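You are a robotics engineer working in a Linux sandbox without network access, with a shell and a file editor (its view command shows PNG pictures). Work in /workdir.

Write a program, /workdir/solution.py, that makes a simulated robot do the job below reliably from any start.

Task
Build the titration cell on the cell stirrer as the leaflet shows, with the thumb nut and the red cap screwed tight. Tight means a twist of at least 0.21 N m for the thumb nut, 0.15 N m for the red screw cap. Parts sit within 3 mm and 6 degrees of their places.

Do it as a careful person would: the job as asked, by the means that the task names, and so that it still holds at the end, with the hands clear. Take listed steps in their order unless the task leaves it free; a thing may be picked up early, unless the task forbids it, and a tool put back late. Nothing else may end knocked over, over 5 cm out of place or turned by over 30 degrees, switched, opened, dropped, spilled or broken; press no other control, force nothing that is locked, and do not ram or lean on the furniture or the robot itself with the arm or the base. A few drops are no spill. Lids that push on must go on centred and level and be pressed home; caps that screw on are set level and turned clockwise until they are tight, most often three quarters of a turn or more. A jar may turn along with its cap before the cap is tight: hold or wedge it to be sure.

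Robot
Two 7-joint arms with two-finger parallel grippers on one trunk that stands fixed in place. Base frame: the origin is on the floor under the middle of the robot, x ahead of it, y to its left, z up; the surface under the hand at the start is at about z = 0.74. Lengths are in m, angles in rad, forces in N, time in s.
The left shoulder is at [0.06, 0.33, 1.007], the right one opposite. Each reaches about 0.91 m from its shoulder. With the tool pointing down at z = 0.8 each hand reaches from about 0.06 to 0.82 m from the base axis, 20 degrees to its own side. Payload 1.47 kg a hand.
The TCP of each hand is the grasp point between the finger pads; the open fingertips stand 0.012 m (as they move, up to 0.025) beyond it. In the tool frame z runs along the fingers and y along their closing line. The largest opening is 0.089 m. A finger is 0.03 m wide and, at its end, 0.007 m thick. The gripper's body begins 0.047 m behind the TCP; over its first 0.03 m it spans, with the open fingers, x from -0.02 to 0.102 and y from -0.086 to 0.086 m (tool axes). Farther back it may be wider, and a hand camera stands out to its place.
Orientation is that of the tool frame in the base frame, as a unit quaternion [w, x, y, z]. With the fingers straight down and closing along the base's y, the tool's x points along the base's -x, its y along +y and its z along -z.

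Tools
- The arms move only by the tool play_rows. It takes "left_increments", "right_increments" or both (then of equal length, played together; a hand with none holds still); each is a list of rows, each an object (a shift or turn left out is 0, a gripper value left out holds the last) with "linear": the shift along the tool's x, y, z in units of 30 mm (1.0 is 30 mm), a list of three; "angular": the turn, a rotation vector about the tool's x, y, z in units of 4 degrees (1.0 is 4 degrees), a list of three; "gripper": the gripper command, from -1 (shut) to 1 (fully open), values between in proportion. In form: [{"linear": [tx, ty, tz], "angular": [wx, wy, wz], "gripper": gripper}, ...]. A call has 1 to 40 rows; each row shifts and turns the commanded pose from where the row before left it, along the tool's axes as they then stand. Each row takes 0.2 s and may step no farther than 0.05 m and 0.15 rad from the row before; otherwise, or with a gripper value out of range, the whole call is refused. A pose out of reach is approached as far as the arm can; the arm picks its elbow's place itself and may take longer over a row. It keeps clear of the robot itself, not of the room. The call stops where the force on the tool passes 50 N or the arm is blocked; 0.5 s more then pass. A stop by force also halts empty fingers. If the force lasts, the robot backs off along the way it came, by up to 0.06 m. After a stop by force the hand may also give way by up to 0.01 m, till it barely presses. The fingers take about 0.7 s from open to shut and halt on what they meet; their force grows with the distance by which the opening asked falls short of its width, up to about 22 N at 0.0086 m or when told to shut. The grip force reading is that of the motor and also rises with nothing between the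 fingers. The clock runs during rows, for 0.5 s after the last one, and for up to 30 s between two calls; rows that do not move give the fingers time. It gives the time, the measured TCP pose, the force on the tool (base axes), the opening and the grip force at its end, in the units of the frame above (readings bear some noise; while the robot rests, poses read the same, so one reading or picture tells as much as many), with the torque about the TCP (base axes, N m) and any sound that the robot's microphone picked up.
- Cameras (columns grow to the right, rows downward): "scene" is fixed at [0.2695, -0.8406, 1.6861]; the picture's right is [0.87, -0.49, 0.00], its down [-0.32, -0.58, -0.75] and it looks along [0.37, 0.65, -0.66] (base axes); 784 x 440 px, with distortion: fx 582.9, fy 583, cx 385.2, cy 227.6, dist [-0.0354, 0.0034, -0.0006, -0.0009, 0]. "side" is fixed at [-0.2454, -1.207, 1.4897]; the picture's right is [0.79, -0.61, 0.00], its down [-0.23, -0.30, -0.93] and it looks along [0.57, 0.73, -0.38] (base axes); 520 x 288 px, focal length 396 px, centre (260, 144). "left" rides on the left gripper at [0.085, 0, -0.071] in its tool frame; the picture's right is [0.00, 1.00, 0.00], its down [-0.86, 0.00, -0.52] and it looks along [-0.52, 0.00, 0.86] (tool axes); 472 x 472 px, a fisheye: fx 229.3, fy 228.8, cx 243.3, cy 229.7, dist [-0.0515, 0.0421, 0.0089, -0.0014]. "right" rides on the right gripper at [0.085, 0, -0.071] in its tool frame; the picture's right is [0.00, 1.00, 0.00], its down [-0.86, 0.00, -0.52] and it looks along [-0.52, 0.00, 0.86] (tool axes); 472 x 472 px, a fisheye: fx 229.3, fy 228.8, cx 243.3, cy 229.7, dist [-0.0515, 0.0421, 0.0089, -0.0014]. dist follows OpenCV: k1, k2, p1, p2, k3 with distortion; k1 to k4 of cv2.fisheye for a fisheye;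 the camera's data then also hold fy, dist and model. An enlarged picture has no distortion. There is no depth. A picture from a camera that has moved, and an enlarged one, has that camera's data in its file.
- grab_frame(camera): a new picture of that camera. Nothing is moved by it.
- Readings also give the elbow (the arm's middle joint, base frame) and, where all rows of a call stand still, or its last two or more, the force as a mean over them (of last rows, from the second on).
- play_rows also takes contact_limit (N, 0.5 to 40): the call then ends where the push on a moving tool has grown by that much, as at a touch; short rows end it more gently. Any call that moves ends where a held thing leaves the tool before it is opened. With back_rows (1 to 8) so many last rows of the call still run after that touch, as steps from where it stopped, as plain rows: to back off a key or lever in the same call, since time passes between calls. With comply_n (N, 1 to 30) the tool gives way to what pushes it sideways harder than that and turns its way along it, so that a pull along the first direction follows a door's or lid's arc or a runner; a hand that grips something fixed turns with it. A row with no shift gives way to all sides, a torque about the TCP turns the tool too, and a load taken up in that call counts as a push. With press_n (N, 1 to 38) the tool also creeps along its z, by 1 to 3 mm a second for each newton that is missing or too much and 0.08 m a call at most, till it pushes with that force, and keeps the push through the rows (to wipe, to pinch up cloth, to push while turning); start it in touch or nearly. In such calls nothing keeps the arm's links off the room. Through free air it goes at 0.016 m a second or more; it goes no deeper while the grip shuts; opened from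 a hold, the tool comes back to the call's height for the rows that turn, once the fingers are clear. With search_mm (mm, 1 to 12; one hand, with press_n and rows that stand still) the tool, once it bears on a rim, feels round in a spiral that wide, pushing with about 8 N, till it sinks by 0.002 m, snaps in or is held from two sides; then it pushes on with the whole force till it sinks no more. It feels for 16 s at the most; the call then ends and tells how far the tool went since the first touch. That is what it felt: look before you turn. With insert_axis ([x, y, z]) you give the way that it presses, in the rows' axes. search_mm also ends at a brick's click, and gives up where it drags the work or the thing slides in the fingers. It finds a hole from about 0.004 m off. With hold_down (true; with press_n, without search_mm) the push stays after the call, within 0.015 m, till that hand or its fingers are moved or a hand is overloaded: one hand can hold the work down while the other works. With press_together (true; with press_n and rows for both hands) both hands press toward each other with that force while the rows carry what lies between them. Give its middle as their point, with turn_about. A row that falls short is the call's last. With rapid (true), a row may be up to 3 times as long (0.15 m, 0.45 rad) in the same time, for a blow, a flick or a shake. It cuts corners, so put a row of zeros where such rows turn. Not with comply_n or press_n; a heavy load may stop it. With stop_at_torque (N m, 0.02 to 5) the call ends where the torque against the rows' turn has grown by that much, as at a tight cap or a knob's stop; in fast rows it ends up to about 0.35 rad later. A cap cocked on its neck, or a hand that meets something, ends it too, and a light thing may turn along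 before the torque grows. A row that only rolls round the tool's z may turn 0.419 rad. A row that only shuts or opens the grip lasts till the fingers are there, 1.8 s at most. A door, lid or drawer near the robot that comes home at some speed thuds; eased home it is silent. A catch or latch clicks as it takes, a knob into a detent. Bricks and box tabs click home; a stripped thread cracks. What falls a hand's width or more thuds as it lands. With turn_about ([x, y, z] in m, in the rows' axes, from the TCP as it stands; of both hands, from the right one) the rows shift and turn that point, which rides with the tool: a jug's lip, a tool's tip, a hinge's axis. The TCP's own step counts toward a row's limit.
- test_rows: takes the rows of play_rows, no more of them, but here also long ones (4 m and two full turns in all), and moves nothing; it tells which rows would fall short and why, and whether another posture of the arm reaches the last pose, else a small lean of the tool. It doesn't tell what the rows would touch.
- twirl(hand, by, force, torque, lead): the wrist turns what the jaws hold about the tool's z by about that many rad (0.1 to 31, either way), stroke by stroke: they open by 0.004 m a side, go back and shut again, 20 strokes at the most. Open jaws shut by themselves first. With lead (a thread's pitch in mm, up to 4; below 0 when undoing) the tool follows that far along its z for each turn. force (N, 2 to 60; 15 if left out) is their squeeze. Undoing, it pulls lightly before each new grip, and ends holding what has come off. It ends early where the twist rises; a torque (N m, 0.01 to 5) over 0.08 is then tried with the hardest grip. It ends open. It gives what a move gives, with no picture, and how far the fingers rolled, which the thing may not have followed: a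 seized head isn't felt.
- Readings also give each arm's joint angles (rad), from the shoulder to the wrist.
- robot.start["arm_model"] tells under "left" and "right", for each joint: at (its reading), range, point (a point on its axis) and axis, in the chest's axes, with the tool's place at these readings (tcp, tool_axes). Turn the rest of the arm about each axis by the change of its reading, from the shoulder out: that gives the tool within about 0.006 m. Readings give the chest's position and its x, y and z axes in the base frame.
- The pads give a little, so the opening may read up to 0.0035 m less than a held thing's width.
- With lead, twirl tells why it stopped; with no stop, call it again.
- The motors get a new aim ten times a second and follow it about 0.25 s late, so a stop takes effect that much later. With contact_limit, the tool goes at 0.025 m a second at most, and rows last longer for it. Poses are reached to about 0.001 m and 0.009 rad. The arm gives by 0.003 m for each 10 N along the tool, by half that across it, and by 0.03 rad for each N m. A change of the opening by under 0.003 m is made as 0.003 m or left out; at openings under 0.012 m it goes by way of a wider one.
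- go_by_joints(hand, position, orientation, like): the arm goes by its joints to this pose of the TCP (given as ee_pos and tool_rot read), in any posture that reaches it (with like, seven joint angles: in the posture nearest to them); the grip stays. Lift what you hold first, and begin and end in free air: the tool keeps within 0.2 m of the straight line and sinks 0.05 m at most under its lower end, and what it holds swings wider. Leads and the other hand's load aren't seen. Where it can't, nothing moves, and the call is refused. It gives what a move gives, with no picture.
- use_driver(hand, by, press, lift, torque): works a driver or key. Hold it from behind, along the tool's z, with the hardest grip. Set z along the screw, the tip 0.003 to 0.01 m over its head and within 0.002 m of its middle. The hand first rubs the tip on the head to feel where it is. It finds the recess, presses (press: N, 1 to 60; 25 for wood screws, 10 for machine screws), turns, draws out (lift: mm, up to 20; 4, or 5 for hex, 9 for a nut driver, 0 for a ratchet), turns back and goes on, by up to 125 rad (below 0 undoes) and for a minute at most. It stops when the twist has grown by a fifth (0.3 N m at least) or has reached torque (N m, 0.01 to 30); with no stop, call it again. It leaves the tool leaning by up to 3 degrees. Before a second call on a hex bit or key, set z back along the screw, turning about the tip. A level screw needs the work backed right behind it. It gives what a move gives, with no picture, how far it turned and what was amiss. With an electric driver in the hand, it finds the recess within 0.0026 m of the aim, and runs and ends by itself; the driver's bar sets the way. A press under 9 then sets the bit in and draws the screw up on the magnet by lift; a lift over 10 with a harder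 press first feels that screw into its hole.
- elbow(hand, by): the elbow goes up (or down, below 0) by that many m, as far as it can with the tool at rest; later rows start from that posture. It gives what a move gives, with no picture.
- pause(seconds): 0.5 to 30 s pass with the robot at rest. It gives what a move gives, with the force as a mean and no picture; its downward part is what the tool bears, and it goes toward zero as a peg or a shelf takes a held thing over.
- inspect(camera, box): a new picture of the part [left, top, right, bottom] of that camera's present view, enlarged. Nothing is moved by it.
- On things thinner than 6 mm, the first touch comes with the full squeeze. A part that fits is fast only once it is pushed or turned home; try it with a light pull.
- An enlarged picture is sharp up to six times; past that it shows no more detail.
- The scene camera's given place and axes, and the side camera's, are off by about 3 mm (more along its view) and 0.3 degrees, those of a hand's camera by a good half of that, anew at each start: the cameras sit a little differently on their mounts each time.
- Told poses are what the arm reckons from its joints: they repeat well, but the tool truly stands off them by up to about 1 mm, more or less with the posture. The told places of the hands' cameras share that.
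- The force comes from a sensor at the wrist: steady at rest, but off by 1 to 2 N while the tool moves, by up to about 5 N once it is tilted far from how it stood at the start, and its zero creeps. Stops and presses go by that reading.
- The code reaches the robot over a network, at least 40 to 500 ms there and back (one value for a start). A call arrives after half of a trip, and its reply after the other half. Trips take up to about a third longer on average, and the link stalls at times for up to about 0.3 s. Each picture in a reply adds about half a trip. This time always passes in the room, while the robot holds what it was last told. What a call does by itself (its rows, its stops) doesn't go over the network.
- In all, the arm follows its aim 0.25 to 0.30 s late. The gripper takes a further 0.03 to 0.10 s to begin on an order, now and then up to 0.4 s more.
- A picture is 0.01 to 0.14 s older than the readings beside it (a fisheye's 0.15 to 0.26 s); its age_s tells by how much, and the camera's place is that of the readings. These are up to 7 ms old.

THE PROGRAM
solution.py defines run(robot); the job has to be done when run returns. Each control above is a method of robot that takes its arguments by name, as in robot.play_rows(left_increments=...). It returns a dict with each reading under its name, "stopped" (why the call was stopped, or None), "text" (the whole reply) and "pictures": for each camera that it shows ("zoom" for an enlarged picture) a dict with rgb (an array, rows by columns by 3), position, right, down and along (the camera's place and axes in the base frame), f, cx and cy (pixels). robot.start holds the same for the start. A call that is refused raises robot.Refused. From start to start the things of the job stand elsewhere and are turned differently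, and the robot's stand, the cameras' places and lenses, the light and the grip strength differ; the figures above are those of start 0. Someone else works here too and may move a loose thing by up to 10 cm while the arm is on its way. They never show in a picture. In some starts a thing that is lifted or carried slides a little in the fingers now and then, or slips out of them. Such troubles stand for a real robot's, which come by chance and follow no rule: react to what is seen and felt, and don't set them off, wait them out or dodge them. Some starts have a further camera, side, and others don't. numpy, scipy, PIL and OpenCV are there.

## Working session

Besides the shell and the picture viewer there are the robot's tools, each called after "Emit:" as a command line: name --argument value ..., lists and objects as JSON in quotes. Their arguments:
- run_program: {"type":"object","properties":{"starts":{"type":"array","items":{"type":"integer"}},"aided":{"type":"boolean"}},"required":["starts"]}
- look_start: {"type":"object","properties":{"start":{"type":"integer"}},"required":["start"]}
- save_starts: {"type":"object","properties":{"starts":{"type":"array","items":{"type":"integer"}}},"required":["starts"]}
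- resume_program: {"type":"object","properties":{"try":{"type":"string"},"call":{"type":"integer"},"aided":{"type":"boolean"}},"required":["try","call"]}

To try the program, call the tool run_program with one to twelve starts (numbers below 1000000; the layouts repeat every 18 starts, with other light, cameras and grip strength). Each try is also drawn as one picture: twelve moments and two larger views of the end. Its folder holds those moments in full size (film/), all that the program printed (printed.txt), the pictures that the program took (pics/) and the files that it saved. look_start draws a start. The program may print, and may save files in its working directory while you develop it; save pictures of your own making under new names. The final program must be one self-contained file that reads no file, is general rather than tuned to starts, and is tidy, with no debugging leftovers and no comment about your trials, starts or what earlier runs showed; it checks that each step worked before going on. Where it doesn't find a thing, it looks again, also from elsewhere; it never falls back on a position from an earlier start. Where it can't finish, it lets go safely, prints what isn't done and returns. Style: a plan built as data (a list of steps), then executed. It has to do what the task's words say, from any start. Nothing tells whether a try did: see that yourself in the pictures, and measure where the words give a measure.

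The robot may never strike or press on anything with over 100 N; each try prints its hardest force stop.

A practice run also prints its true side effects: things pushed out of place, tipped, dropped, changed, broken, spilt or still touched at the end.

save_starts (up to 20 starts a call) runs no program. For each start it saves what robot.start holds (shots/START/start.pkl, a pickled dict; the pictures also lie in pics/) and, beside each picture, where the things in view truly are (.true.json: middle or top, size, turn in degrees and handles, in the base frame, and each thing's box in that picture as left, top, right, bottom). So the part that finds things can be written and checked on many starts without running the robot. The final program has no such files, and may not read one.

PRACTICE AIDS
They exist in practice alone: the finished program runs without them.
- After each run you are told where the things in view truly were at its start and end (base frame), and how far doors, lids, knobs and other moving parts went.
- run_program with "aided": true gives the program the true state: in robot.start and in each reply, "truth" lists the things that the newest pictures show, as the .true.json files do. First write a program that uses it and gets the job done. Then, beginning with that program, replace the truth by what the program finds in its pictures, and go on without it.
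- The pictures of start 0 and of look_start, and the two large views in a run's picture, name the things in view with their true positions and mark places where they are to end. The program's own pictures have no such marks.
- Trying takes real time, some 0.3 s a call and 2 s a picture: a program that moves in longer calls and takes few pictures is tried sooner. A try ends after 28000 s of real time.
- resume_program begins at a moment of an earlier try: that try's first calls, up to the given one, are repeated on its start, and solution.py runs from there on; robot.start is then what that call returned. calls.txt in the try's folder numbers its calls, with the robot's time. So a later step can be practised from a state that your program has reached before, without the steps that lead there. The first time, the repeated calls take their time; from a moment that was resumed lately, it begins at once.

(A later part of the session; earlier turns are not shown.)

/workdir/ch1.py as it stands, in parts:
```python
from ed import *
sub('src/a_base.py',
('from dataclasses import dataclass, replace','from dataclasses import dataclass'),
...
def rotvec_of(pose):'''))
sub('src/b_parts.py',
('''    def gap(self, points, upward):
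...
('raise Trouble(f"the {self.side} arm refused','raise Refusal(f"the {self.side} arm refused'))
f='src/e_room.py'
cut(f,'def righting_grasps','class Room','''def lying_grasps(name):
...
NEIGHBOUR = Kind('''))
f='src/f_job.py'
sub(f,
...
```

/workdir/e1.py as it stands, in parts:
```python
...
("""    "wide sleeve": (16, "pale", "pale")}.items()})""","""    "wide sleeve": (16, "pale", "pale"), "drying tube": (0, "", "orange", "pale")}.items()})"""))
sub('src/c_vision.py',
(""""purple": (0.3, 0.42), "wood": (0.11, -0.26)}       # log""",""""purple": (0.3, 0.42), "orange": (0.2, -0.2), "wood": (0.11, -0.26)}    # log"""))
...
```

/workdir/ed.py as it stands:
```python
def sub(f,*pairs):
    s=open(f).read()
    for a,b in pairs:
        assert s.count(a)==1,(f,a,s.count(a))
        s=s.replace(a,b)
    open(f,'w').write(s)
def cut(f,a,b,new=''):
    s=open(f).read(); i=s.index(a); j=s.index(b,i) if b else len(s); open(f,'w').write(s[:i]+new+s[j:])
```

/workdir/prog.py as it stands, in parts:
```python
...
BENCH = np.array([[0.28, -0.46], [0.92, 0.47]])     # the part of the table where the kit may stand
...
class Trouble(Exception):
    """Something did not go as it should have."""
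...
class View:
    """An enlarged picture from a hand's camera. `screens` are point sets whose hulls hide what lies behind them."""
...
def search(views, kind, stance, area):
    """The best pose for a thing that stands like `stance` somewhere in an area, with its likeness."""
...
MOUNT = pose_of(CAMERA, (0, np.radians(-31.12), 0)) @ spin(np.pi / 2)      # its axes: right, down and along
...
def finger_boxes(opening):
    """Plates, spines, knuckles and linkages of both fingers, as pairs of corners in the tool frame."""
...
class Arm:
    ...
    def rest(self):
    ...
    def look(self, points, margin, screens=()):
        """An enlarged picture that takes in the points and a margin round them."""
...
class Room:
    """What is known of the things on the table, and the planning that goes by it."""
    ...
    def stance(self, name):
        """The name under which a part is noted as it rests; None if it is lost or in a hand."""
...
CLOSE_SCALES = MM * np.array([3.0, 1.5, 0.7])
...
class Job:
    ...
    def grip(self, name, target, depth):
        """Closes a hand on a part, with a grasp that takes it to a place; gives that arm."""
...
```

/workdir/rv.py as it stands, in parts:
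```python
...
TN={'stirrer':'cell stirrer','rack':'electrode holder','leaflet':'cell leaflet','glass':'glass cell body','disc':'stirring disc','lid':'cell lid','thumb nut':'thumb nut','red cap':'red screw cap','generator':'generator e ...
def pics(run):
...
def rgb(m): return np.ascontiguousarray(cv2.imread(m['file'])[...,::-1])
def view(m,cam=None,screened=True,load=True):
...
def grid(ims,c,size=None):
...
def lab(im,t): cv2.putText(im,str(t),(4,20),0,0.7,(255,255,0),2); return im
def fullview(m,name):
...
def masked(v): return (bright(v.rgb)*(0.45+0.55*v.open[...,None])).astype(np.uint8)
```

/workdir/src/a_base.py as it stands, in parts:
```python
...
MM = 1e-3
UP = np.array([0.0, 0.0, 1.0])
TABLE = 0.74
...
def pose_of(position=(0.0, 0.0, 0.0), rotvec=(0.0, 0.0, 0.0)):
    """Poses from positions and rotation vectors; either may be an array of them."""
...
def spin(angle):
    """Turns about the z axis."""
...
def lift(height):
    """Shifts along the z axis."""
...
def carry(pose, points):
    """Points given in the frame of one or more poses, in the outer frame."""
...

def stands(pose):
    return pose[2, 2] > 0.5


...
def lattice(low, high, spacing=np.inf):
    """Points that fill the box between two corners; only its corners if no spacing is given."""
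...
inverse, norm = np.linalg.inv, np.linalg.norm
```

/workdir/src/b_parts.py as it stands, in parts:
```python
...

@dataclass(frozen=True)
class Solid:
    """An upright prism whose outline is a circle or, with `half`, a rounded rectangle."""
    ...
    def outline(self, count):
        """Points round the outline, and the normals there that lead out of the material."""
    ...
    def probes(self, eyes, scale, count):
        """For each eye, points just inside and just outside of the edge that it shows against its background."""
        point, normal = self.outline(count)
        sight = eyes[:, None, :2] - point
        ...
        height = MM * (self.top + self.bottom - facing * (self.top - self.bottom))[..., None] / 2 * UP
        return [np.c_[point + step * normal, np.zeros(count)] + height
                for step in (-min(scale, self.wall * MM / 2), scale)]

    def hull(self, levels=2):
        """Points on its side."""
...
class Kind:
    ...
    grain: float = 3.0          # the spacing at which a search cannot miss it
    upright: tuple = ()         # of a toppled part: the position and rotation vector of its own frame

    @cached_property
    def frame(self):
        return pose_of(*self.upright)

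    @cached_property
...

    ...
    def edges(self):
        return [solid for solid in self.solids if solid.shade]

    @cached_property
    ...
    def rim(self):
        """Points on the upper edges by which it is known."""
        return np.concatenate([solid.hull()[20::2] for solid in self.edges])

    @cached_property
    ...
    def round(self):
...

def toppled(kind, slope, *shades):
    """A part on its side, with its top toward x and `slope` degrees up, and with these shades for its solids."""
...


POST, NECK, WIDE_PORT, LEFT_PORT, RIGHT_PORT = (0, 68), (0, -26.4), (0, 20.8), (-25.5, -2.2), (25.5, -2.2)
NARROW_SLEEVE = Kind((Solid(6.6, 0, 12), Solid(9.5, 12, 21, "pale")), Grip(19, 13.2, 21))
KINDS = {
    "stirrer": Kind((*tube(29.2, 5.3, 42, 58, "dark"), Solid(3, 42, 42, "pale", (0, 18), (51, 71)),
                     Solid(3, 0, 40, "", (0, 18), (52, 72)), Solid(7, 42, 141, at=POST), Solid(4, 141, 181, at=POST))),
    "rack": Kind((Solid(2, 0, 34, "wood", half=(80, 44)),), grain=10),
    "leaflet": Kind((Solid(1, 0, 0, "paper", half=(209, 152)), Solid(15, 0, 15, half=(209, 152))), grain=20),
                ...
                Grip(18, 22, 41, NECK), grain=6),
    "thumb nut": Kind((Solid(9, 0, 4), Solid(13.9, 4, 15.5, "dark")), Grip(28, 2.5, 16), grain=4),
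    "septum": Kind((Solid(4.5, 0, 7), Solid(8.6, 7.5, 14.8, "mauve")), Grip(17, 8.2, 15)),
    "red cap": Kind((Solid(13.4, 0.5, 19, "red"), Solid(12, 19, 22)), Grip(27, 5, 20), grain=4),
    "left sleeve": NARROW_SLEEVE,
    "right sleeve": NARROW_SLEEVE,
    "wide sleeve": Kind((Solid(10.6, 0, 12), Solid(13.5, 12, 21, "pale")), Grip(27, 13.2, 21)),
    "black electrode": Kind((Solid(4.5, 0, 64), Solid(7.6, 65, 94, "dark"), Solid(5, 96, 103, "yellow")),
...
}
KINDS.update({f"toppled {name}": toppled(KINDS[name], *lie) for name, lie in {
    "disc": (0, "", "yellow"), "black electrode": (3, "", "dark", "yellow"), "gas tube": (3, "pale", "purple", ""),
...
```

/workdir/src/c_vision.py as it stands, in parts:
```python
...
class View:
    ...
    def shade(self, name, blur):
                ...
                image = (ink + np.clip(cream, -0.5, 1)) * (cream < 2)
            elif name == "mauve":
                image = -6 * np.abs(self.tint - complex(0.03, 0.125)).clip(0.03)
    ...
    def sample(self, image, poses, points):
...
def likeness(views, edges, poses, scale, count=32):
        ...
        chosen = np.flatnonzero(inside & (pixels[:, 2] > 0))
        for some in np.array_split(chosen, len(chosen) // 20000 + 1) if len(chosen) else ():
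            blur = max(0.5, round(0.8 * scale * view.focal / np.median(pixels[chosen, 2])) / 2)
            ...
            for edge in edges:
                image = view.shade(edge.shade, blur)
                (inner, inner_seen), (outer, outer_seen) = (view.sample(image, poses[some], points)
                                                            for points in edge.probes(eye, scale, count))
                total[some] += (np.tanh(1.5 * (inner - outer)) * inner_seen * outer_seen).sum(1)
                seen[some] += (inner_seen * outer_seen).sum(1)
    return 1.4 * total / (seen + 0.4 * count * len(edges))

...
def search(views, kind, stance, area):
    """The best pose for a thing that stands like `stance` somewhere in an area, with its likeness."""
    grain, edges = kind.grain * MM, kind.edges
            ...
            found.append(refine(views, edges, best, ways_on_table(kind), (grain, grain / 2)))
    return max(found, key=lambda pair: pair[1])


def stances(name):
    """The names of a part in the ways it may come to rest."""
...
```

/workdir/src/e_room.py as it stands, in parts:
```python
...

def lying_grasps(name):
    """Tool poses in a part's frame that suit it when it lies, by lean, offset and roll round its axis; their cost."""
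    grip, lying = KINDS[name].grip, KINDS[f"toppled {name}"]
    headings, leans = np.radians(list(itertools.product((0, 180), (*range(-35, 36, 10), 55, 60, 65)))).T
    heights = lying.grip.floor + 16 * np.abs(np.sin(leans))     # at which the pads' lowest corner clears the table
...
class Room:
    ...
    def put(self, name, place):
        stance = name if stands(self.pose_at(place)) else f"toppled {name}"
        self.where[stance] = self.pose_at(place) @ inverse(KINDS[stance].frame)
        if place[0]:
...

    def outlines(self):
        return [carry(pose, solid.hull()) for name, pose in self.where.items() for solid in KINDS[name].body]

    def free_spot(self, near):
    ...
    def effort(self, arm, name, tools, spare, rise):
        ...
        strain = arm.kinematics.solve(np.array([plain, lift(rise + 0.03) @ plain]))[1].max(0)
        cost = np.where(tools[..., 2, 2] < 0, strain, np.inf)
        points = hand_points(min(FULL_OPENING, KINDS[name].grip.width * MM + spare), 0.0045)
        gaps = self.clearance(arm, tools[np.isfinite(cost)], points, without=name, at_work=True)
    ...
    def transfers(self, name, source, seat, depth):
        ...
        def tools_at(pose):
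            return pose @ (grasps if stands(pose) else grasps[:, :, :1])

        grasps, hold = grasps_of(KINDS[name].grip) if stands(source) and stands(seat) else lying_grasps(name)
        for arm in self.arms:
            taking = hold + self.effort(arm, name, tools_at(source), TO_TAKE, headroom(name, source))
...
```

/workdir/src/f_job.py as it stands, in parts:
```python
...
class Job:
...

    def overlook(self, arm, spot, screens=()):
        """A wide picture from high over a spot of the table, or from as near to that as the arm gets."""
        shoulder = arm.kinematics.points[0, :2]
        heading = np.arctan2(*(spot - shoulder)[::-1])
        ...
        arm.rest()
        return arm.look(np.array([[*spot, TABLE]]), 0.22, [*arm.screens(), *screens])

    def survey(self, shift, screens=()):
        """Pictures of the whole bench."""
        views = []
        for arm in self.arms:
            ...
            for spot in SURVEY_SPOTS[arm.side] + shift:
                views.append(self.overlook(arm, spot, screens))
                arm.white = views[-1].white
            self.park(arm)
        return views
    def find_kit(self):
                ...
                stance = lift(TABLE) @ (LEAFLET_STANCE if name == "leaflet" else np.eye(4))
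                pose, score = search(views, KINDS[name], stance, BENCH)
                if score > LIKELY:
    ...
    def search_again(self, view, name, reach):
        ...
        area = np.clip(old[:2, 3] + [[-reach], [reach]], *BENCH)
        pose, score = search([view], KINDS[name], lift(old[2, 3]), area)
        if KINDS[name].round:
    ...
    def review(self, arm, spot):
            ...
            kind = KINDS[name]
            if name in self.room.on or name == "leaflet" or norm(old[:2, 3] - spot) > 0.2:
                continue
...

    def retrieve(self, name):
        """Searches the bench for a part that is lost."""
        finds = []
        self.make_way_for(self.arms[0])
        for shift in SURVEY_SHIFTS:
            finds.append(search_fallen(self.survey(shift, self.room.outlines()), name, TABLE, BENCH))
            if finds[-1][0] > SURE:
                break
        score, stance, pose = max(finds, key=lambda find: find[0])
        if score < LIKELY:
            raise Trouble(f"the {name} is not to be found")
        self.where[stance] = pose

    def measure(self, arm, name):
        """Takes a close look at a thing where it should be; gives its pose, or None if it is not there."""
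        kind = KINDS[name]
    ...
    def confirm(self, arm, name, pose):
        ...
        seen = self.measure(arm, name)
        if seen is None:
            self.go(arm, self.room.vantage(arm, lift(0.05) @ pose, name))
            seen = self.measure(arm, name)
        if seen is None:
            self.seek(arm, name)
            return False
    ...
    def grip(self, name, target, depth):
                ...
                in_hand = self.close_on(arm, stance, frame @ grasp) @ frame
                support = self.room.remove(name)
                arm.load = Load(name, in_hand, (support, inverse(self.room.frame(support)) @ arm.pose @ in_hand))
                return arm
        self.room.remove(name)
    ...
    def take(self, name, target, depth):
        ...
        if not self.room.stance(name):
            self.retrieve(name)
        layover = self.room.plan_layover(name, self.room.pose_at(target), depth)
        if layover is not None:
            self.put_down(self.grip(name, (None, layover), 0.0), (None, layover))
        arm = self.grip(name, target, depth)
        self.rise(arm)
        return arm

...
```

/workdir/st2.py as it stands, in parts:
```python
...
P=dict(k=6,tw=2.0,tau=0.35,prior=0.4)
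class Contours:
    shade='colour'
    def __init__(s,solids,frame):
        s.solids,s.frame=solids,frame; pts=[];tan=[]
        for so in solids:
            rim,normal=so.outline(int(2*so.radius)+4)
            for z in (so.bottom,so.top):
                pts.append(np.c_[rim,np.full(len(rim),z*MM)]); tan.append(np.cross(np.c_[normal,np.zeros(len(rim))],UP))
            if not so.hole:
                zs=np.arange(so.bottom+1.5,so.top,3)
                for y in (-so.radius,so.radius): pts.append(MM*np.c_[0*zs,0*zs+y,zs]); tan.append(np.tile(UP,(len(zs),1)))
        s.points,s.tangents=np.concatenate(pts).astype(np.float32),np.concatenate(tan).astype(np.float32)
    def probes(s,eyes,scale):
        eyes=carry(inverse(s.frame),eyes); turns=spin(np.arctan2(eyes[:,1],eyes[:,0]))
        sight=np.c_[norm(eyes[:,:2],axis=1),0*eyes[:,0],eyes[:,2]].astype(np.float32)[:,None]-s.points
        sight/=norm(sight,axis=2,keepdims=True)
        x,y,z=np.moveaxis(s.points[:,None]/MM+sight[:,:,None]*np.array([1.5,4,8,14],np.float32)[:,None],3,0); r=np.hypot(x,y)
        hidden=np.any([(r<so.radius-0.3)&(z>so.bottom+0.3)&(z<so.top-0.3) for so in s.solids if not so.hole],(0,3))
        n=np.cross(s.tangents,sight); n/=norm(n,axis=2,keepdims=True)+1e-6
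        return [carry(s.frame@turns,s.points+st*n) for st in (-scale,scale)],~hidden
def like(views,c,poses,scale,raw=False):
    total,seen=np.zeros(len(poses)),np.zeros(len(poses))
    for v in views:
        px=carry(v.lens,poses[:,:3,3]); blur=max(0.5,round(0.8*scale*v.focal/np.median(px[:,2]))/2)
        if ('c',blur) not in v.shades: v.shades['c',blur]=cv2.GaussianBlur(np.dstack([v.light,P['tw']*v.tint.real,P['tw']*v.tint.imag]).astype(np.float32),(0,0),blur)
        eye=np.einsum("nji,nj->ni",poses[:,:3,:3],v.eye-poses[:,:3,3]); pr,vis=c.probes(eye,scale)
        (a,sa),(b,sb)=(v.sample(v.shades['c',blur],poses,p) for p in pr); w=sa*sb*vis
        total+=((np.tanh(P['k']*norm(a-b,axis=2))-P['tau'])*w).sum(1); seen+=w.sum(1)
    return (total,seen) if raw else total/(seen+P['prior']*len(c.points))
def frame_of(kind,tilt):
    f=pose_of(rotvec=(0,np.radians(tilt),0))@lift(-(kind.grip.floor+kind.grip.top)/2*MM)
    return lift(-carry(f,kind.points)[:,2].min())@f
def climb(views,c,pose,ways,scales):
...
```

```bash
cd /workdir && python - <<'E'
from ed import *
sub('src/a_base.py',('''def stands(pose):
    return pose[2, 2] > 0.5
''','''def lies(pose):
    """Whether a part's axis is far from the vertical."""
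    return abs(pose[2, 2]) < 0.9
'''))
sub('src/b_parts.py',('''        """For each eye, points just inside and just outside of the edge that it shows against its background."""
''','''        """For each eye, points just inside and just outside of the edge that it shows, and what each pair counts."""
'''),('''        return [np.c_[point + step * normal, np.zeros(count)] + height
                for step in (-min(scale, self.wall * MM / 2), scale)]
''','''        steps = -min(scale, self.wall * MM / 2), scale
        return [np.c_[point + step * normal, np.zeros(count)] + height for step in steps], 1.0

    @staticmethod
    def contrast(difference):
        return np.tanh(1.5 * difference)
'''),('''@dataclass(frozen=True)
class Grip:''','''class Contours:
    """The rims and side lines of a round part that rests at some pose. Any change of colour across them counts."""
    shade = "colour"

    def __init__(self, kind, frame):
        rims = [(x, y, z * MM, -y, x, 0) for solid in kind.solids for z in (solid.bottom, solid.top)
                for x, y in solid.outline(int(2 * solid.radius) + 4)[0]]
        sides = [(0, side * solid.radius * MM, z * MM, *UP) for solid in kind.body for side in (-1, 1)
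                 for z in np.arange(solid.bottom + 1.5, solid.top, 3)]
        self.points, self.tangents = np.hsplit(np.array(rims + sides, np.float32), 2)
        self.body, self.frame = kind.body, frame

    def probes(self, eyes, scale, count):
        """For each eye, points to either side of the lines, and what each pair counts: nothing if it is hidden."""
        x, y, z = carry(inverse(self.frame), eyes).T
        facing = self.frame @ spin(np.arctan2(y, x))
        sights = np.c_[np.hypot(x, y), 0 * y, z].astype(np.float32)[:, None] - self.points
        sights /= norm(sights, axis=2, keepdims=True)
        x, y, z = np.moveaxis(self.points / MM + np.multiply.outer(np.float32([1.5, 4, 8, 14]), sights), 3, 0)
        hidden = np.any([(np.hypot(x, y) < solid.radius - 0.3) & (z > solid.bottom + 0.3) & (z < solid.top - 0.3)
                         for solid in self.body], (0, 1))
        across = np.cross(self.tangents, sights)
        across *= scale / norm(across, axis=2, keepdims=True).clip(1e-9)
        return [carry(facing, self.points + side * across) for side in (-1, 1)], ~hidden * count / len(self.points)

    @staticmethod
    def contrast(difference):
        return 1.5 * np.tanh(8 * norm(difference, axis=2)) - 0.5


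@dataclass(frozen=True)
class Grip:'''),('''    upright: tuple = ()         # of a toppled part: the position and rotation vector of its own frame

    @cached_property
    def frame(self):
        return pose_of(*self.upright)
''','''    fallen: Contours = None     # of a part that has fallen: what it shows

    @cached_property
    def frame(self):
        """The pose of the part's upright frame."""
        return self.fallen.frame if self.fallen else np.eye(4)
'''),('''        return [solid for solid in self.solids if solid.shade]
''','''        return [self.fallen] if self.fallen else [solid for solid in self.solids if solid.shade]
'''),('''for solid in self.edges])
''','''for solid in (self.body if self.fallen else self.edges)])
'''),
('''Solid(13.9, 4, 15.5, "dark")), Grip(28, 2.5, 16), grain=4),''','''Solid(13.9, 4, 15.5, "dark"), Solid(4.3, 0, 15.5, hole=True)),
                      Grip(28, 2.5, 16), grain=4),'''),
('''Solid(12, 19, 22)), Grip(27, 5, 20), grain=4),''','''Solid(12, 19, 22), Solid(10.5, 0.5, 19, hole=True),
                     Solid(5, 19, 22, hole=True)), Grip(27, 5, 20), grain=4),'''),
('''Solid(9.5, 12, 21, "pale")), Grip(19, 13.2, 21))''','''Solid(9.5, 12, 21, "pale"), Solid(5.2, 0, 21, hole=True)),
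                     Grip(19, 13.2, 21))'''),
('''Solid(13.5, 12, 21, "pale")), Grip(27, 13.2, 21)),''','''Solid(13.5, 12, 21, "pale"), Solid(9.2, 0, 21, hole=True)),
                        Grip(27, 13.2, 21)),'''))
cut('src/b_parts.py','def toppled(','POST, NECK','''def fallen(kind, tilt):
    """A part whose top leans `tilt` degrees toward x, in a level frame under the middle of its widest band."""
    band, solids = max(kind.body, key=lambda solid: solid.radius), []
    frame = pose_of(rotvec=np.radians([0, tilt, 0])) @ lift(-(band.bottom + band.top) / 2 * MM)
    frame = lift(-carry(frame, kind.points)[:, 2].min()) @ frame
    for solid in kind.body:
        x, _, z = carry(frame, solid.hull()).T / MM
        corner = max(1.0, solid.radius * abs(frame[2, 2]))
        half = max(0, round(np.ptp(x) / 2 - corner)), round(solid.radius - corner)
        solids.append(Solid(corner, 0, z.max(), at=(round(x.mean()), 0), half=half))
    return Kind(tuple(solids), Grip(kind.grip.width, 1.5, band.radius), fallen=Contours(kind, frame))


def blot(name):
    """What a search for a lost part goes by: a patch of its shade, if it may rest in any way."""
    return Kind((Solid(10, 7, 13, FALLS[name][0]),), grain=8) if name in FALLS else KINDS[name]


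''')
cut('src/b_parts.py','KINDS.update(','LOOSE =','''# how a part stands out when it has fallen, and at what tilts it may come to rest
FALLS = {"disc": ("yellow", 90), "thumb nut": ("dark", 90, 180), "red cap": ("red", 90, 180),
         "septum": ("mauve", 58, 90, 180), "left sleeve": ("pale", 74, 90, 180), "right sleeve": ("pale", 74, 90, 180),
         "wide sleeve": ("pale", 78, 90, 180), "black electrode": ("dark", 87), "gas tube": ("purple", 87),
         "generator": ("green", 87), "drying tube": ("orange", 90)}
KINDS.update({f"{name} at {tilt} degrees": fallen(KINDS[name], tilt) for name in FALLS for tilt in FALLS[name][1:]})
''')
sub('src/c_vision.py',('''            elif name == "mauve":''','''            elif name == "colour":
                image = np.dstack([self.light, 2 * self.tint.real, 2 * self.tint.imag])
            elif name == "mauve":'''),
('''                image = view.shade(edge.shade, blur)
                (inner, inner_seen), (outer, outer_seen) = (view.sample(image, poses[some], points)
                                                            for points in edge.probes(eye, scale, count))
                total[some] += (np.tanh(1.5 * (inner - outer)) * inner_seen * outer_seen).sum(1)
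                seen[some] += (inner_seen * outer_seen).sum(1)
''','''                image, (sides, weight) = view.shade(edge.shade, blur), edge.probes(eye, scale, count)
                (inner, inner_seen), (outer, outer_seen) = (view.sample(image, poses[some], side) for side in sides)
                weight = weight * inner_seen * outer_seen
                total[some] += (edge.contrast(inner - outer) * weight).sum(1)
                seen[some] += weight.sum(1)
'''),('len(chosen) // 20000 + 1','len(chosen) // 5000 + 1'),
('''    """The best pose for a thing that stands like `stance` somewhere in an area, with its likeness."""''','''    """Poses for a thing that stands like `stance` somewhere in an area, with their likenesses; the best first."""'''),
('''    return max(found, key=lambda pair: pair[1])
''','''    return sorted(found, key=lambda pair: -pair[1])
'''))
cut('src/c_vision.py','def stances(name)',None,'''def fit_fallen(views, name, near):
    """The pose of a part that has fallen onto the floor of `near`, within a few mm of that; with its likeness."""
    places, finds = pose_of(near[:3, 3] + MM * lattice((-9, -9, 0), (9, 9, 0), 3)), []
    for kind in (fallen(KINDS[name], tilt) for tilt in (0, *FALLS[name][1:])):
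        sectors = np.zeros((1, 1)) if kind.round else np.radians(np.arange(0, 360, 6)).reshape(4, -1)
        for yaws in sectors:
            poses = (places[:, None] @ spin(yaws[::3 if kind.extent < 0.02 else 1])).reshape(-1, 4, 4)
            pose = poses[likeness(views, kind.edges, poses, 2.5 * MM).argmax()]
            pose, score = refine(views, kind.edges, pose, ways_on_table(kind), (1.5 * MM, 0.7 * MM))
            finds.append((pose @ kind.frame, score))
    return max(finds, key=lambda pair: pair[1])


def stances(name):
    """The names of a part in the ways it may come to rest."""
    return [stance for stance in KINDS if stance.partition(" at ")[0] == name]


def stance_at(name, pose):
    return min(stances(name), key=lambda stance: abs(KINDS[stance].frame[2, 2] - pose[2, 2]))
''')
E
./mk.sh && cat > su1.py <<'E'
from st1 import *
for k,v in KINDS.items():
    if v.fallen: print(k,v.round,v.steady,round(v.extent*1e3),round(v.height*1e3),len(v.fallen.points),np.round(v.frame[:3,3]*1e3,1))
for s,n,t,ms in cases():
    if n in('wide sleeve','red cap') and s>4: continue
    V=[view(m) for m in ms]; t0=time.time()
    p,sc=fit_fallen(V,n,pose_of((t['centre'][0]+0.003,t['centre'][1]-0.004,TABLE)))
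    tilt=round(np.degrees(np.arccos(p[2,2].clip(-1,1))))
    c=carry(p,np.array([[0,0,KINDS[n].height/2]]))[0]
    print(s,n[:7],t['tilt'],tilt,len(V),'OK ' if tilt==t['tilt'] else 'BAD',f"{sc:.2f}",np.round((c-t['centre'])*1e3,1),f"{time.time()-t0:.0f}s",flush=True)
E
python su1.py
```

```text
1599 prog.py
disc at 90 degrees False True 10 19 100 [-6.   0.   9.5]
thumb nut at 90 degrees False True 15 27 140 [-9.8  0.  13.7]
thumb nut at 180 degrees True True 14 16 140 [-0.   0.  15.5]
red cap at 90 degrees False True 17 26 208 [-9.8  0.  13.2]
red cap at 180 degrees True True 13 22 208 [-0.  0. 22.]
septum at 58 degrees False True 12 19 76 [-9.5  0.   3.8]
septum at 90 degrees False True 13 17 76 [-11.2   0.    8.5]
septum at 180 degrees True True 9 15 76 [-0.   0.  14.8]
left sleeve at 74 degrees False True 18 21 122 [-15.9   0.    6.3]
left sleeve at 90 degrees False True 17 19 122 [-16.5   0.    9.4]
left sleeve at 180 degrees True True 10 21 122 [-0.  0. 21.]
right sleeve at 74 degrees False True 18 21 122 [-15.9   0.    6.3]
right sleeve at 90 degrees False True 17 19 122 [-16.5   0.    9.4]
right sleeve at 180 degrees True True 10 21 122 [-0.  0. 21.]
wide sleeve at 78 degrees False True 20 28 170 [-16.1   0.   10.5]
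wide sleeve at 90 degrees False True 19 27 170 [-16.5   0.   13.3]
wide sleeve at 180 degrees True True 14 21 170 [-0.  0. 21.]
black electrode at 87 degrees False True 79 17 158 [-79.4   0.    4.4]
gas tube at 87 degrees False True 77 16 146 [-76.9   0.    4.4]
generator at 87 degrees False True 78 25 196 [-77.2   0.    8.4]
drying tube at 90 degrees False True 32 22 162 [-32.    0.   10.9]
0 septum 180 180 5 OK  0.88 [ 0.6 -0.1  0.4] 1s
0 right s 74 74 4 OK  0.99 [-0.1 -0.8  1.2] 1s
0 wide sl 0 0 4 OK  0.96 [0.3 0.1 0.5] 1s
0 thumb n 0 0 4 OK  0.94 [-0.5 -0.8 -0.2] 0s
0 red cap 0 0 4 OK  1.15 [-0.1 -0.8 -0.5] 1s
2 septum 90 90 3 OK  0.89 [0.8 0.6 0.5] 0s
2 right s 0 0 5 OK  1.00 [0.5 0.5 0.5] 1s
2 thumb n 0 0 4 OK  1.10 [ 0.3  0.8 -0.2] 0s
2 red cap 0 0 4 OK  1.17 [ 0.2  0.2 -0.5] 1s
4 septum 58 58 6 OK  0.91 [-0.6  0.6  0.7] 1s
4 right s 0 0 6 OK  1.08 [-0.4 -0.   0.5] 1s
4 wide sl 0 0 4 OK  1.05 [-0.6  0.   0.5] 1s
4 thumb n 90 90 4 OK  1.07 [-0.5  0.9  0.7] 0s
4 red cap 0 0 6 OK  1.20 [-1.4 -0.4 -0.5] 1s
5 septum 58 58 3 OK  0.92 [0.9 0.4 0.7] 0s
5 right s 180 180 5 OK  0.89 [-0.4 -0.6  0.5] 1s
5 thumb n 180 180 4 OK  1.02 [-0.3 -1.1 -0.3] 0s
7 septum 58 58 3 OK  0.77 [0.3 0.6 0.7] 0s
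7 right s 0 0 4 OK  0.87 [0.5 0.3 0.5] 1s
7 thumb n 0 0 5 OK  0.97 [-0.3  1.3 -0.2] 1s
11 septum 90 90 6 OK  0.78 [ 0.8 -0.1  0.5] 1s
11 right s 90 90 4 OK  0.90 [ 0.9 -0.1  0.4] 1s
11 thumb n 0 0 4 OK  1.05 [ 0.3  0.7 -0.2] 0s
13 septum 58 58 2 OK  0.84 [0.1 0.4 0.7] 0s
13 right s 0 0 6 OK  1.04 [0.9 0.8 0.5] 1s
13 thumb n 90 90 4 OK  1.05 [1.1 0.3 0.7] 0s
16 right s 0 0 5 OK  0.86 [1.3 0.7 0.5] 1s
16 thumb n 0 0 4 OK  1.05 [ 1.   0.6 -0.2] 0s
```

```bash
cd /workdir && python - <<'E'
from ed import *
sub('src/e_room.py',('''def lying_grasps(name):
    """Tool poses in a part's frame that suit it when it lies, by lean, offset and roll round its axis; their cost."""
    grip, lying = KINDS[name].grip, KINDS[f"toppled {name}"]
''','''def lying_grasps(name, pose):
    """Tool poses in a part's frame that suit it when it lies so, by lean, offset and roll; and their cost."""
    grip, lying = KINDS[name].grip, KINDS[stance_at(name, pose)]
'''),
('''        stance = name if stands(self.pose_at(place)) else f"toppled {name}"
''','''        stance = stance_at(name, self.pose_at(place))
'''),
('''    def outlines(self):
        return [carry(pose, solid.hull()) for name, pose in self.where.items() for solid in KINDS[name].body]
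''','''    def outlines(self, without):
        return [carry(pose, solid.hull()) for name, pose in self.where.items() if name not in stances(without)
                for solid in KINDS[name].body]
'''),
('''        cost = np.where(tools[..., 2, 2] < 0, strain, np.inf)
''','''        looks_down = (tools[..., 2, 2] < 0) & (tools[..., 2, :] @ MOUNT[:, 2] < -0.39)
        cost = np.where(looks_down, strain, np.inf)
'''),
('''            return pose @ (grasps if stands(pose) else grasps[:, :, :1])

        grasps, hold = grasps_of(KINDS[name].grip) if stands(source) and stands(seat) else lying_grasps(name)
''','''            return pose @ (grasps[:, :, :1] if lies(pose) else grasps)

        lying = [pose for pose in (source, seat) if lies(pose)]
        grasps, hold = lying_grasps(name, lying[0]) if lying else grasps_of(KINDS[name].grip)
'''))
sub('src/f_job.py',('''    def overlook(self, arm, spot, screens=()):
        """A wide picture from high over a spot of the table, or from as near to that as the arm gets."""
''','''    def overlook(self, arm, spot, screens=(), detail=None):
        """A picture from high over a spot of the table, or from near there: a wide one, or one of a detail."""
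'''),
('''        return arm.look(np.array([[*spot, TABLE]]), 0.22, [*arm.screens(), *screens])

    def survey(self, shift, screens=()):
        """Pictures of the whole bench."""
''','''        middle, margin = detail or (np.r_[spot, TABLE], 0.22)
        return arm.look(middle[None], margin, [*arm.screens(), *screens])

    def survey(self, shift, screens=(), detail=None):
        """Pictures of the whole bench, or of a detail on it: a point and a margin round that."""
'''),
('''                views.append(self.overlook(arm, spot, screens))
                arm.white = views[-1].white
''','''                if not detail or norm(detail[0][:2] - spot) < 0.38:
                    views.append(self.overlook(arm, spot, screens, detail))
                    arm.white = views[-1].white
'''),
('pose, score = search(views, KINDS[name], stance, BENCH)','pose, score = search(views, KINDS[name], stance, BENCH)[0]'),
('pose, score = search([view], KINDS[name], lift(old[2, 3]), area)','pose, score = search([view], KINDS[name], lift(old[2, 3]), area)[0]'),
('''            if name in self.room.on or name == "leaflet" or norm(old[:2, 3] - spot) > 0.2:''','''            if name in self.room.on or name == "leaflet" or kind.fallen or norm(old[:2, 3] - spot) > 0.2:'''),
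('''        if seen is None:
            self.seek(arm, name)
            return False
''','''        if seen is None:
            if not KINDS[name].fallen:
                self.seek(arm, name)
            return False
'''),
('''        self.room.remove(name)
        raise Trouble(f"the {name} is not to be seen")
''','''        self.retrieve(name)
        raise Trouble(f"the {name} does not stay where it is seen")
'''),
('''            self.put_down(self.grip(name, (None, layover), 0.0), (None, layover))
''','''            self.put_down(self.grip(name, (None, layover), 0.0), (None, layover))
            if lies(layover):
                self.retrieve(name)
'''))
cut('src/f_job.py','    def retrieve(','    def measure(','''    def retrieve(self, name):
        """Searches the bench for a part that may have fallen, and notes where and how it rests."""
        screens, finds = self.room.outlines(without=name), []
        self.make_way_for(self.arms[0])
        for shift in SURVEY_SHIFTS:
            for pose, score in search(self.survey(shift, screens), blot(name), lift(TABLE), BENCH)[:2]:
                if name in FALLS:
                    views = self.survey(shift, screens, (pose[:3, 3], KINDS[name].height))
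                    pose, score = fit_fallen(views, name, pose)
                if score > SURE:
                    self.room.remove(name)
                    return self.room.put(name, (None, pose))
        raise Trouble(f"the {name} is not to be found")

''')
E
grep -n "stands\|toppled" src/*.py; ./mk.sh; cat > su2.py <<'E'
from rv import *
R=sorted(glob.glob('runs/0[345]*_start*/meta.pkl'))
n=0
for f in R:
    run=f.split('/')[1]
    try: M=pics(run)
    except Exception as e: continue
    ms=[m for m in M if m.get('why') and m['why'][-2:][0]=='look_into' or 'look_into' in m.get('why',[])[-3:-1]]
    ms=[m for m in ms if 'measure' not in m['why'] and m['truth'] and any(t['name']==TN['disc'] for t in m['truth'])]
    if ms: print(run,[[t['tilt'] for t in m['truth'] if t['name']==TN['disc']][0] for m in ms])
E
python su2.py
```

```text
src/b_parts.py:15:    shade: str = ""             # how it stands out in a picture, if it is looked for
src/b_parts.py:217:# how a part stands out when it has fallen, and at what tilts it may come to rest
src/c_vision.py:31:        """A picture in which what is `name` stands about 1 over its surroundings."""
src/c_vision.py:104:    """Poses for a thing that stands like `stance` somewhere in an area, with their likenesses; the best first."""
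src/d_hand.py:96:    """A part in a hand. A place is what it stands on (None for the table) and its pose on that."""
src/e_room.py:55:        self.on = {}        # what a thing stands in or on, if not the table
src/e_room.py:58:        """A thing's pose; the base frame for None, which stands for the table."""
src/e_room.py:90:        """A thing and what it stands on, down to the one that stands on the table."""
src/e_room.py:94:        """Notes a thing's new pose, and shifts along all that stands with it."""
src/f_job.py:19:    """How deep a part stands in the place where it is kept."""
1608 prog.py
039_start51 [90, 90, 90, 0, 53, 90, 180, 180]
040_start54 [0, 0, 0]
040_start55 [0, 0]
040_start56 [0, 0]
040_start57 [0, 0, 0, 0, 0]
040_start58 [0, 0, 0, 0]
040_start59 [90, 90, 180, 180, 180]
040_start62 [0, 0, 0]
040_start63 [90, 90, 0, 0, 0]
040_start64 [180, 180, 180, 180]
040_start68 [0, 0]
040_start69 [90, 90, 180, 180, 180, 180, 180, 180, 180, 180]
040_start71 [0, 0]
044_start72 [0, 0, 0]
044_start75 [0, 0, 0, 0, 0]
044_start78 [0, 0]
044_start79 [0, 0]
044_start80 [0, 0]
044_start81 [0, 0, 0, 0]
044_start82 [0, 0, 0, 0]
044_start83 [0, 0, 0]
044_start84 [0, 0]
044_start85 [72, 72, 55, 0, 0]
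044_start87 [0, 0]
044_start88 [90, 90, 90, 90, 180, 180, 180, 180]
046_start100 [0, 0, 0, 0, 0, 0]
046_start103 [0, 0, 0, 0, 0, 0]
046_start105 [0, 0, 0]
052_start1 [0, 0, 0]
052_start10 [0, 0]
052_start15 [0, 0]
052_start4 [0, 0, 0, 0, 0]
```

```bash
cd /workdir && cat > su3.py <<'E'
from rv import *
EDGE=Kind((Solid(1, 9.6*.6, 9.6*1.4, "yellow", half=(3.3, 8.6)), Solid(1, 0, 19.2, half=(3.3, 8.6))), grain=4)
R=sorted(glob.glob('runs/0[345]*_start*/meta.pkl'))
bad=0;N=0;ims=[]
for f in R:
    run=f.split('/')[1]
    try: M=pics(run)
    except Exception as e: continue
    ms=[m for m in M if 'look_into' in m.get('why',[])[-3:-1] and 'measure' not in m['why'] and m['truth'] and any(t['name']==TN['disc'] for t in m['truth'])]
    for m in ms:
        t=[t for t in m['truth'] if t['name']==TN['disc']][0]; v=fullview(m,'disc')
        near=m['where']['glass']@lift(0.004); area=near[:2,3]+[[-0.012],[0.012]]
        old=max((search([v],k,lift(near[2,3]),area)[0][1],n) for n,k in (('flat',KINDS['disc']),('edge',EDGE)))
        p0=search([v],KINDS['disc'],lift(near[2,3]),area)[0][0]
        p,sc=fit_fallen([v],'disc',p0)
        c=carry(p,np.array([[0,0,0.0055]]))[0]; ok=lies(p)==(t['tilt']%180>0); N+=1; bad+=not ok
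        if not ok or t['tilt']%180 or sc<0.75: print(run,m['n'],t['tilt'],'old',old[1],f"{old[0]:.2f}",'new','edge' if lies(p) else 'flat',f"{sc:.2f}",np.round((c-t['centre'])*1e3,1),'' if ok else 'BAD',flush=True)
print(N,bad)
E
python su3.py
```

```text
039_start51 5 90 old edge 0.94 new edge 0.90 [-0.6 -0.3 -0.5] 
039_start51 10 90 old edge 0.89 new edge 0.90 [-0.3  0.6 -0.5] 
039_start51 41 90 old edge 0.81 new edge 0.60 [ 1.8  2.2 -0.5] 
039_start51 73 53 old flat 0.85 new flat 0.77 [ 2.3 -0.1 -4.5] BAD
039_start51 89 90 old edge 0.94 new edge 0.91 [ 1.7  0.2 -0.5] 
040_start56 178 0 old flat 0.88 new edge 0.75 [-2.7  2.9  4.5] BAD
040_start59 111 90 old edge 0.93 new edge 0.91 [ 0.7 -0.2 -0.5] 
040_start59 116 90 old edge 0.91 new edge 0.91 [ 0.3 -0.1 -0.5] 
040_start63 112 90 old edge 0.93 new edge 0.90 [-0.8  0.2 -0.5] 
040_start63 117 90 old edge 0.93 new edge 0.91 [-0.7  0.1 -0.5] 
040_start69 111 90 old edge 0.91 new edge 0.91 [-0.3 -0.1 -0.5] 
040_start69 116 90 old edge 0.91 new edge 0.91 [-1.5 -0.1 -0.5] 
044_start85 121 72 old edge 0.92 new edge 0.85 [-0.7 -0.1 -0.5] 
044_start85 126 72 old edge 0.94 new edge 0.73 [ 0.   0.8 -0.5] 
044_start85 154 55 old flat 0.94 new edge 0.72 [-0.5 -0.7 -0.5] 
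044_start85 171 0 old edge 0.75 new edge 0.59 [-0.7 -0.6  4.5] BAD
044_start88 131 90 old edge 0.91 new edge 0.90 [-0.9 -0.3 -0.5] 
044_start88 137 90 old edge 0.89 new edge 0.91 [-0.6 -0.3 -0.5] 
044_start88 166 90 old edge 0.94 new edge 0.92 [ 0.7 -1.3 -0.5] 
044_start88 180 90 old edge 0.92 new edge 0.93 [-0.7 -0.4 -0.5] 
046_start103 147 0 old edge 0.78 new edge 0.72 [-0.5 -0.5  4.5] BAD
124 4
```

```bash
cd /workdir && cat > su4.py <<'E'
from rv import *
ims=[]
for run,n in (('040_start56',178),('044_start85',171),('046_start103',147),('039_start51',41),('039_start51',73),('044_start85',126)):
    m=[m for m in pics(run) if m['n']==n][0]; v=fullview(m,'disc'); ims.append(lab(masked(v),f'{run[-3:]} {n}'))
grid(ims,3,300)
E
python su4.py
```

```text
(no output)
```

View /workdir/v/a.png

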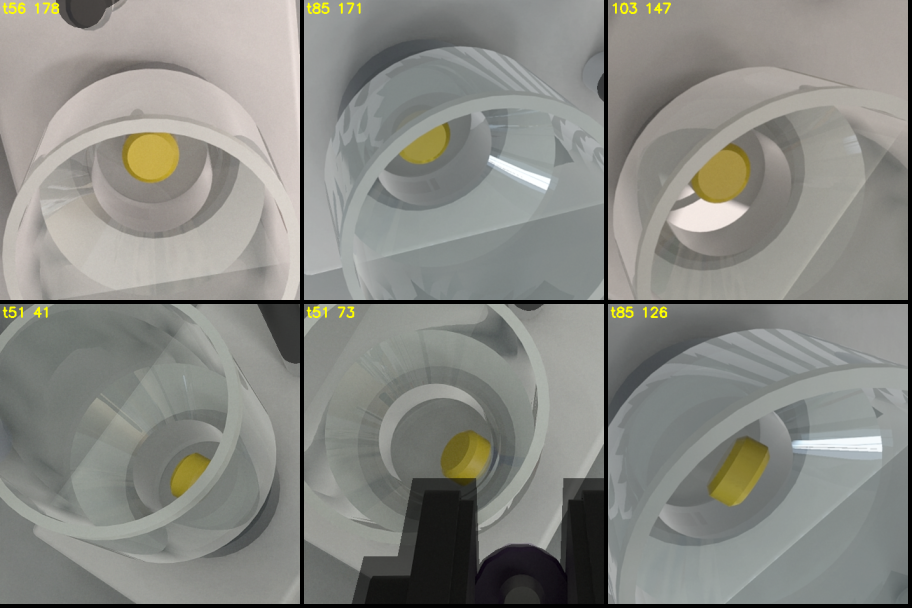

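```bash
cd /workdir && cat > su3.py <<'E'
from rv import *
EDGE=Kind((Solid(1, 9.6*.6, 9.6*1.4, "yellow", half=(3.3, 8.6)), Solid(1, 0, 19.2, half=(3.3, 8.6))), grain=4)
R=sorted(glob.glob('runs/0[345]*_start*/meta.pkl'))
bad=0;N=0;ims=[];E=[];E0=[];mar=[]
def fv(m,name,grow):
    ro=Room([]); ro.where.update(m['where']); T=m['tool']
    sc=[carry(T,lattice(b.min(0)-MM,b.max(0)+MM)) for b in [*finger_boxes(m['width']),PALM]]
    if m['load']: sc+=[carry(T@m['in_hand'],so.hull()) for so in KINDS[m['load']].body]
    rims=[carry(m['where']['glass'],Solid(r,100,100).hull()[20:]) for r in (38.1+grow,34.8-grow)]
    sc+=[np.concatenate([r[[k-1,k]] for r in rims]) for k in range(20)]
    v=View(dict(m,rgb=rgb(m)),T@m['mount'],sc+ro.screens(name),m['white']); v.rgb=rgb(m); return v
for f in R:
    run=f.split('/')[1]
    try: M=pics(run)
    except Exception as e: continue
    ms=[m for m in M if 'look_into' in m.get('why',[])[-3:-1] and 'measure' not in m['why'] and m['truth'] and any(t['name']==TN['disc'] for t in m['truth'])]
    for m in ms:
        t=[t for t in m['truth'] if t['name']==TN['disc']][0]; v=fv(m,'disc',float(sys.argv[1])); v0=fullview(m,'disc')
        near=m['where']['glass']@lift(0.004); area=near[:2,3]+[[-0.012],[0.012]]
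        old=sorted((search([v],k,lift(near[2,3]),area)[0][1],n) for n,k in (('flat',KINDS['disc']),('edge',EDGE)))
        p0=search([v],KINDS['disc'],lift(near[2,3]),area)[0][0]
        p,sc=fit_fallen([v],'disc',p0)
        if t['tilt']%180==0:
            for vv,EE in ((v,E),(v0,E0)): EE.append(norm(refine([vv],KINDS['disc'].edges,p0,np.eye(6)[:2],CLOSE_SCALES)[0][:2,3]-t['centre'][:2]))
        c=carry(p,np.array([[0,0,0.0055]]))[0]; ok=lies(p)==(t['tilt']%180>0); N+=1; bad+=not ok; ok0=(old[1][1]=='edge')==(t['tilt']%180>0)
        if not ok or not ok0 or sc<0.7: print(run,m['n'],t['tilt'],'old',old[1][1],f"{old[1][0]:.2f}/{old[0][0]:.2f}",'new','edge' if lies(p) else 'flat',f"{sc:.2f}",np.round((c-t['centre'])*1e3,1),'' if ok else 'BAD',flush=True)
print(N,bad,np.percentile(E,[50,90,100])*1e3,np.percentile(E0,[50,90,100])*1e3)
E
python su3.py 0 > su3a.txt & python su3.py 0.7 > su3b.txt; wait; cat su3a.txt su3b.txt
```

```text
039_start51 41 90 old edge 0.80/0.52 new edge 0.64 [ 1.4  2.4 -0.5] 
039_start51 73 53 old flat 0.85/0.73 new flat 0.77 [ 2.3 -0.1 -4.5] BAD
044_start85 154 55 old flat 0.85/0.68 new edge 0.71 [-0.1 -1.  -0.5] 
044_start85 171 0 old edge 0.71/0.50 new flat 0.62 [ 0.3 -1.5  0.5] 
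124 1 [0.7735416  1.75092693 4.740765  ] [0.7735416  1.75092693 4.740765  ]
039_start51 41 90 old edge 0.77/0.53 new edge 0.66 [ 2.9  0.9 -0.5] 
039_start51 73 53 old flat 0.85/0.73 new flat 0.77 [ 2.3 -0.1 -4.5] BAD
044_start85 154 55 old flat 0.83/0.67 new edge 0.70 [-0.4 -1.6 -0.5] 
044_start85 171 0 old edge 0.67/0.52 new edge 0.51 [ 0.9 -0.3  4.5] BAD
124 2 [0.7735416  1.72173015 4.740765  ] [0.7735416  1.75092693 4.740765  ]
```

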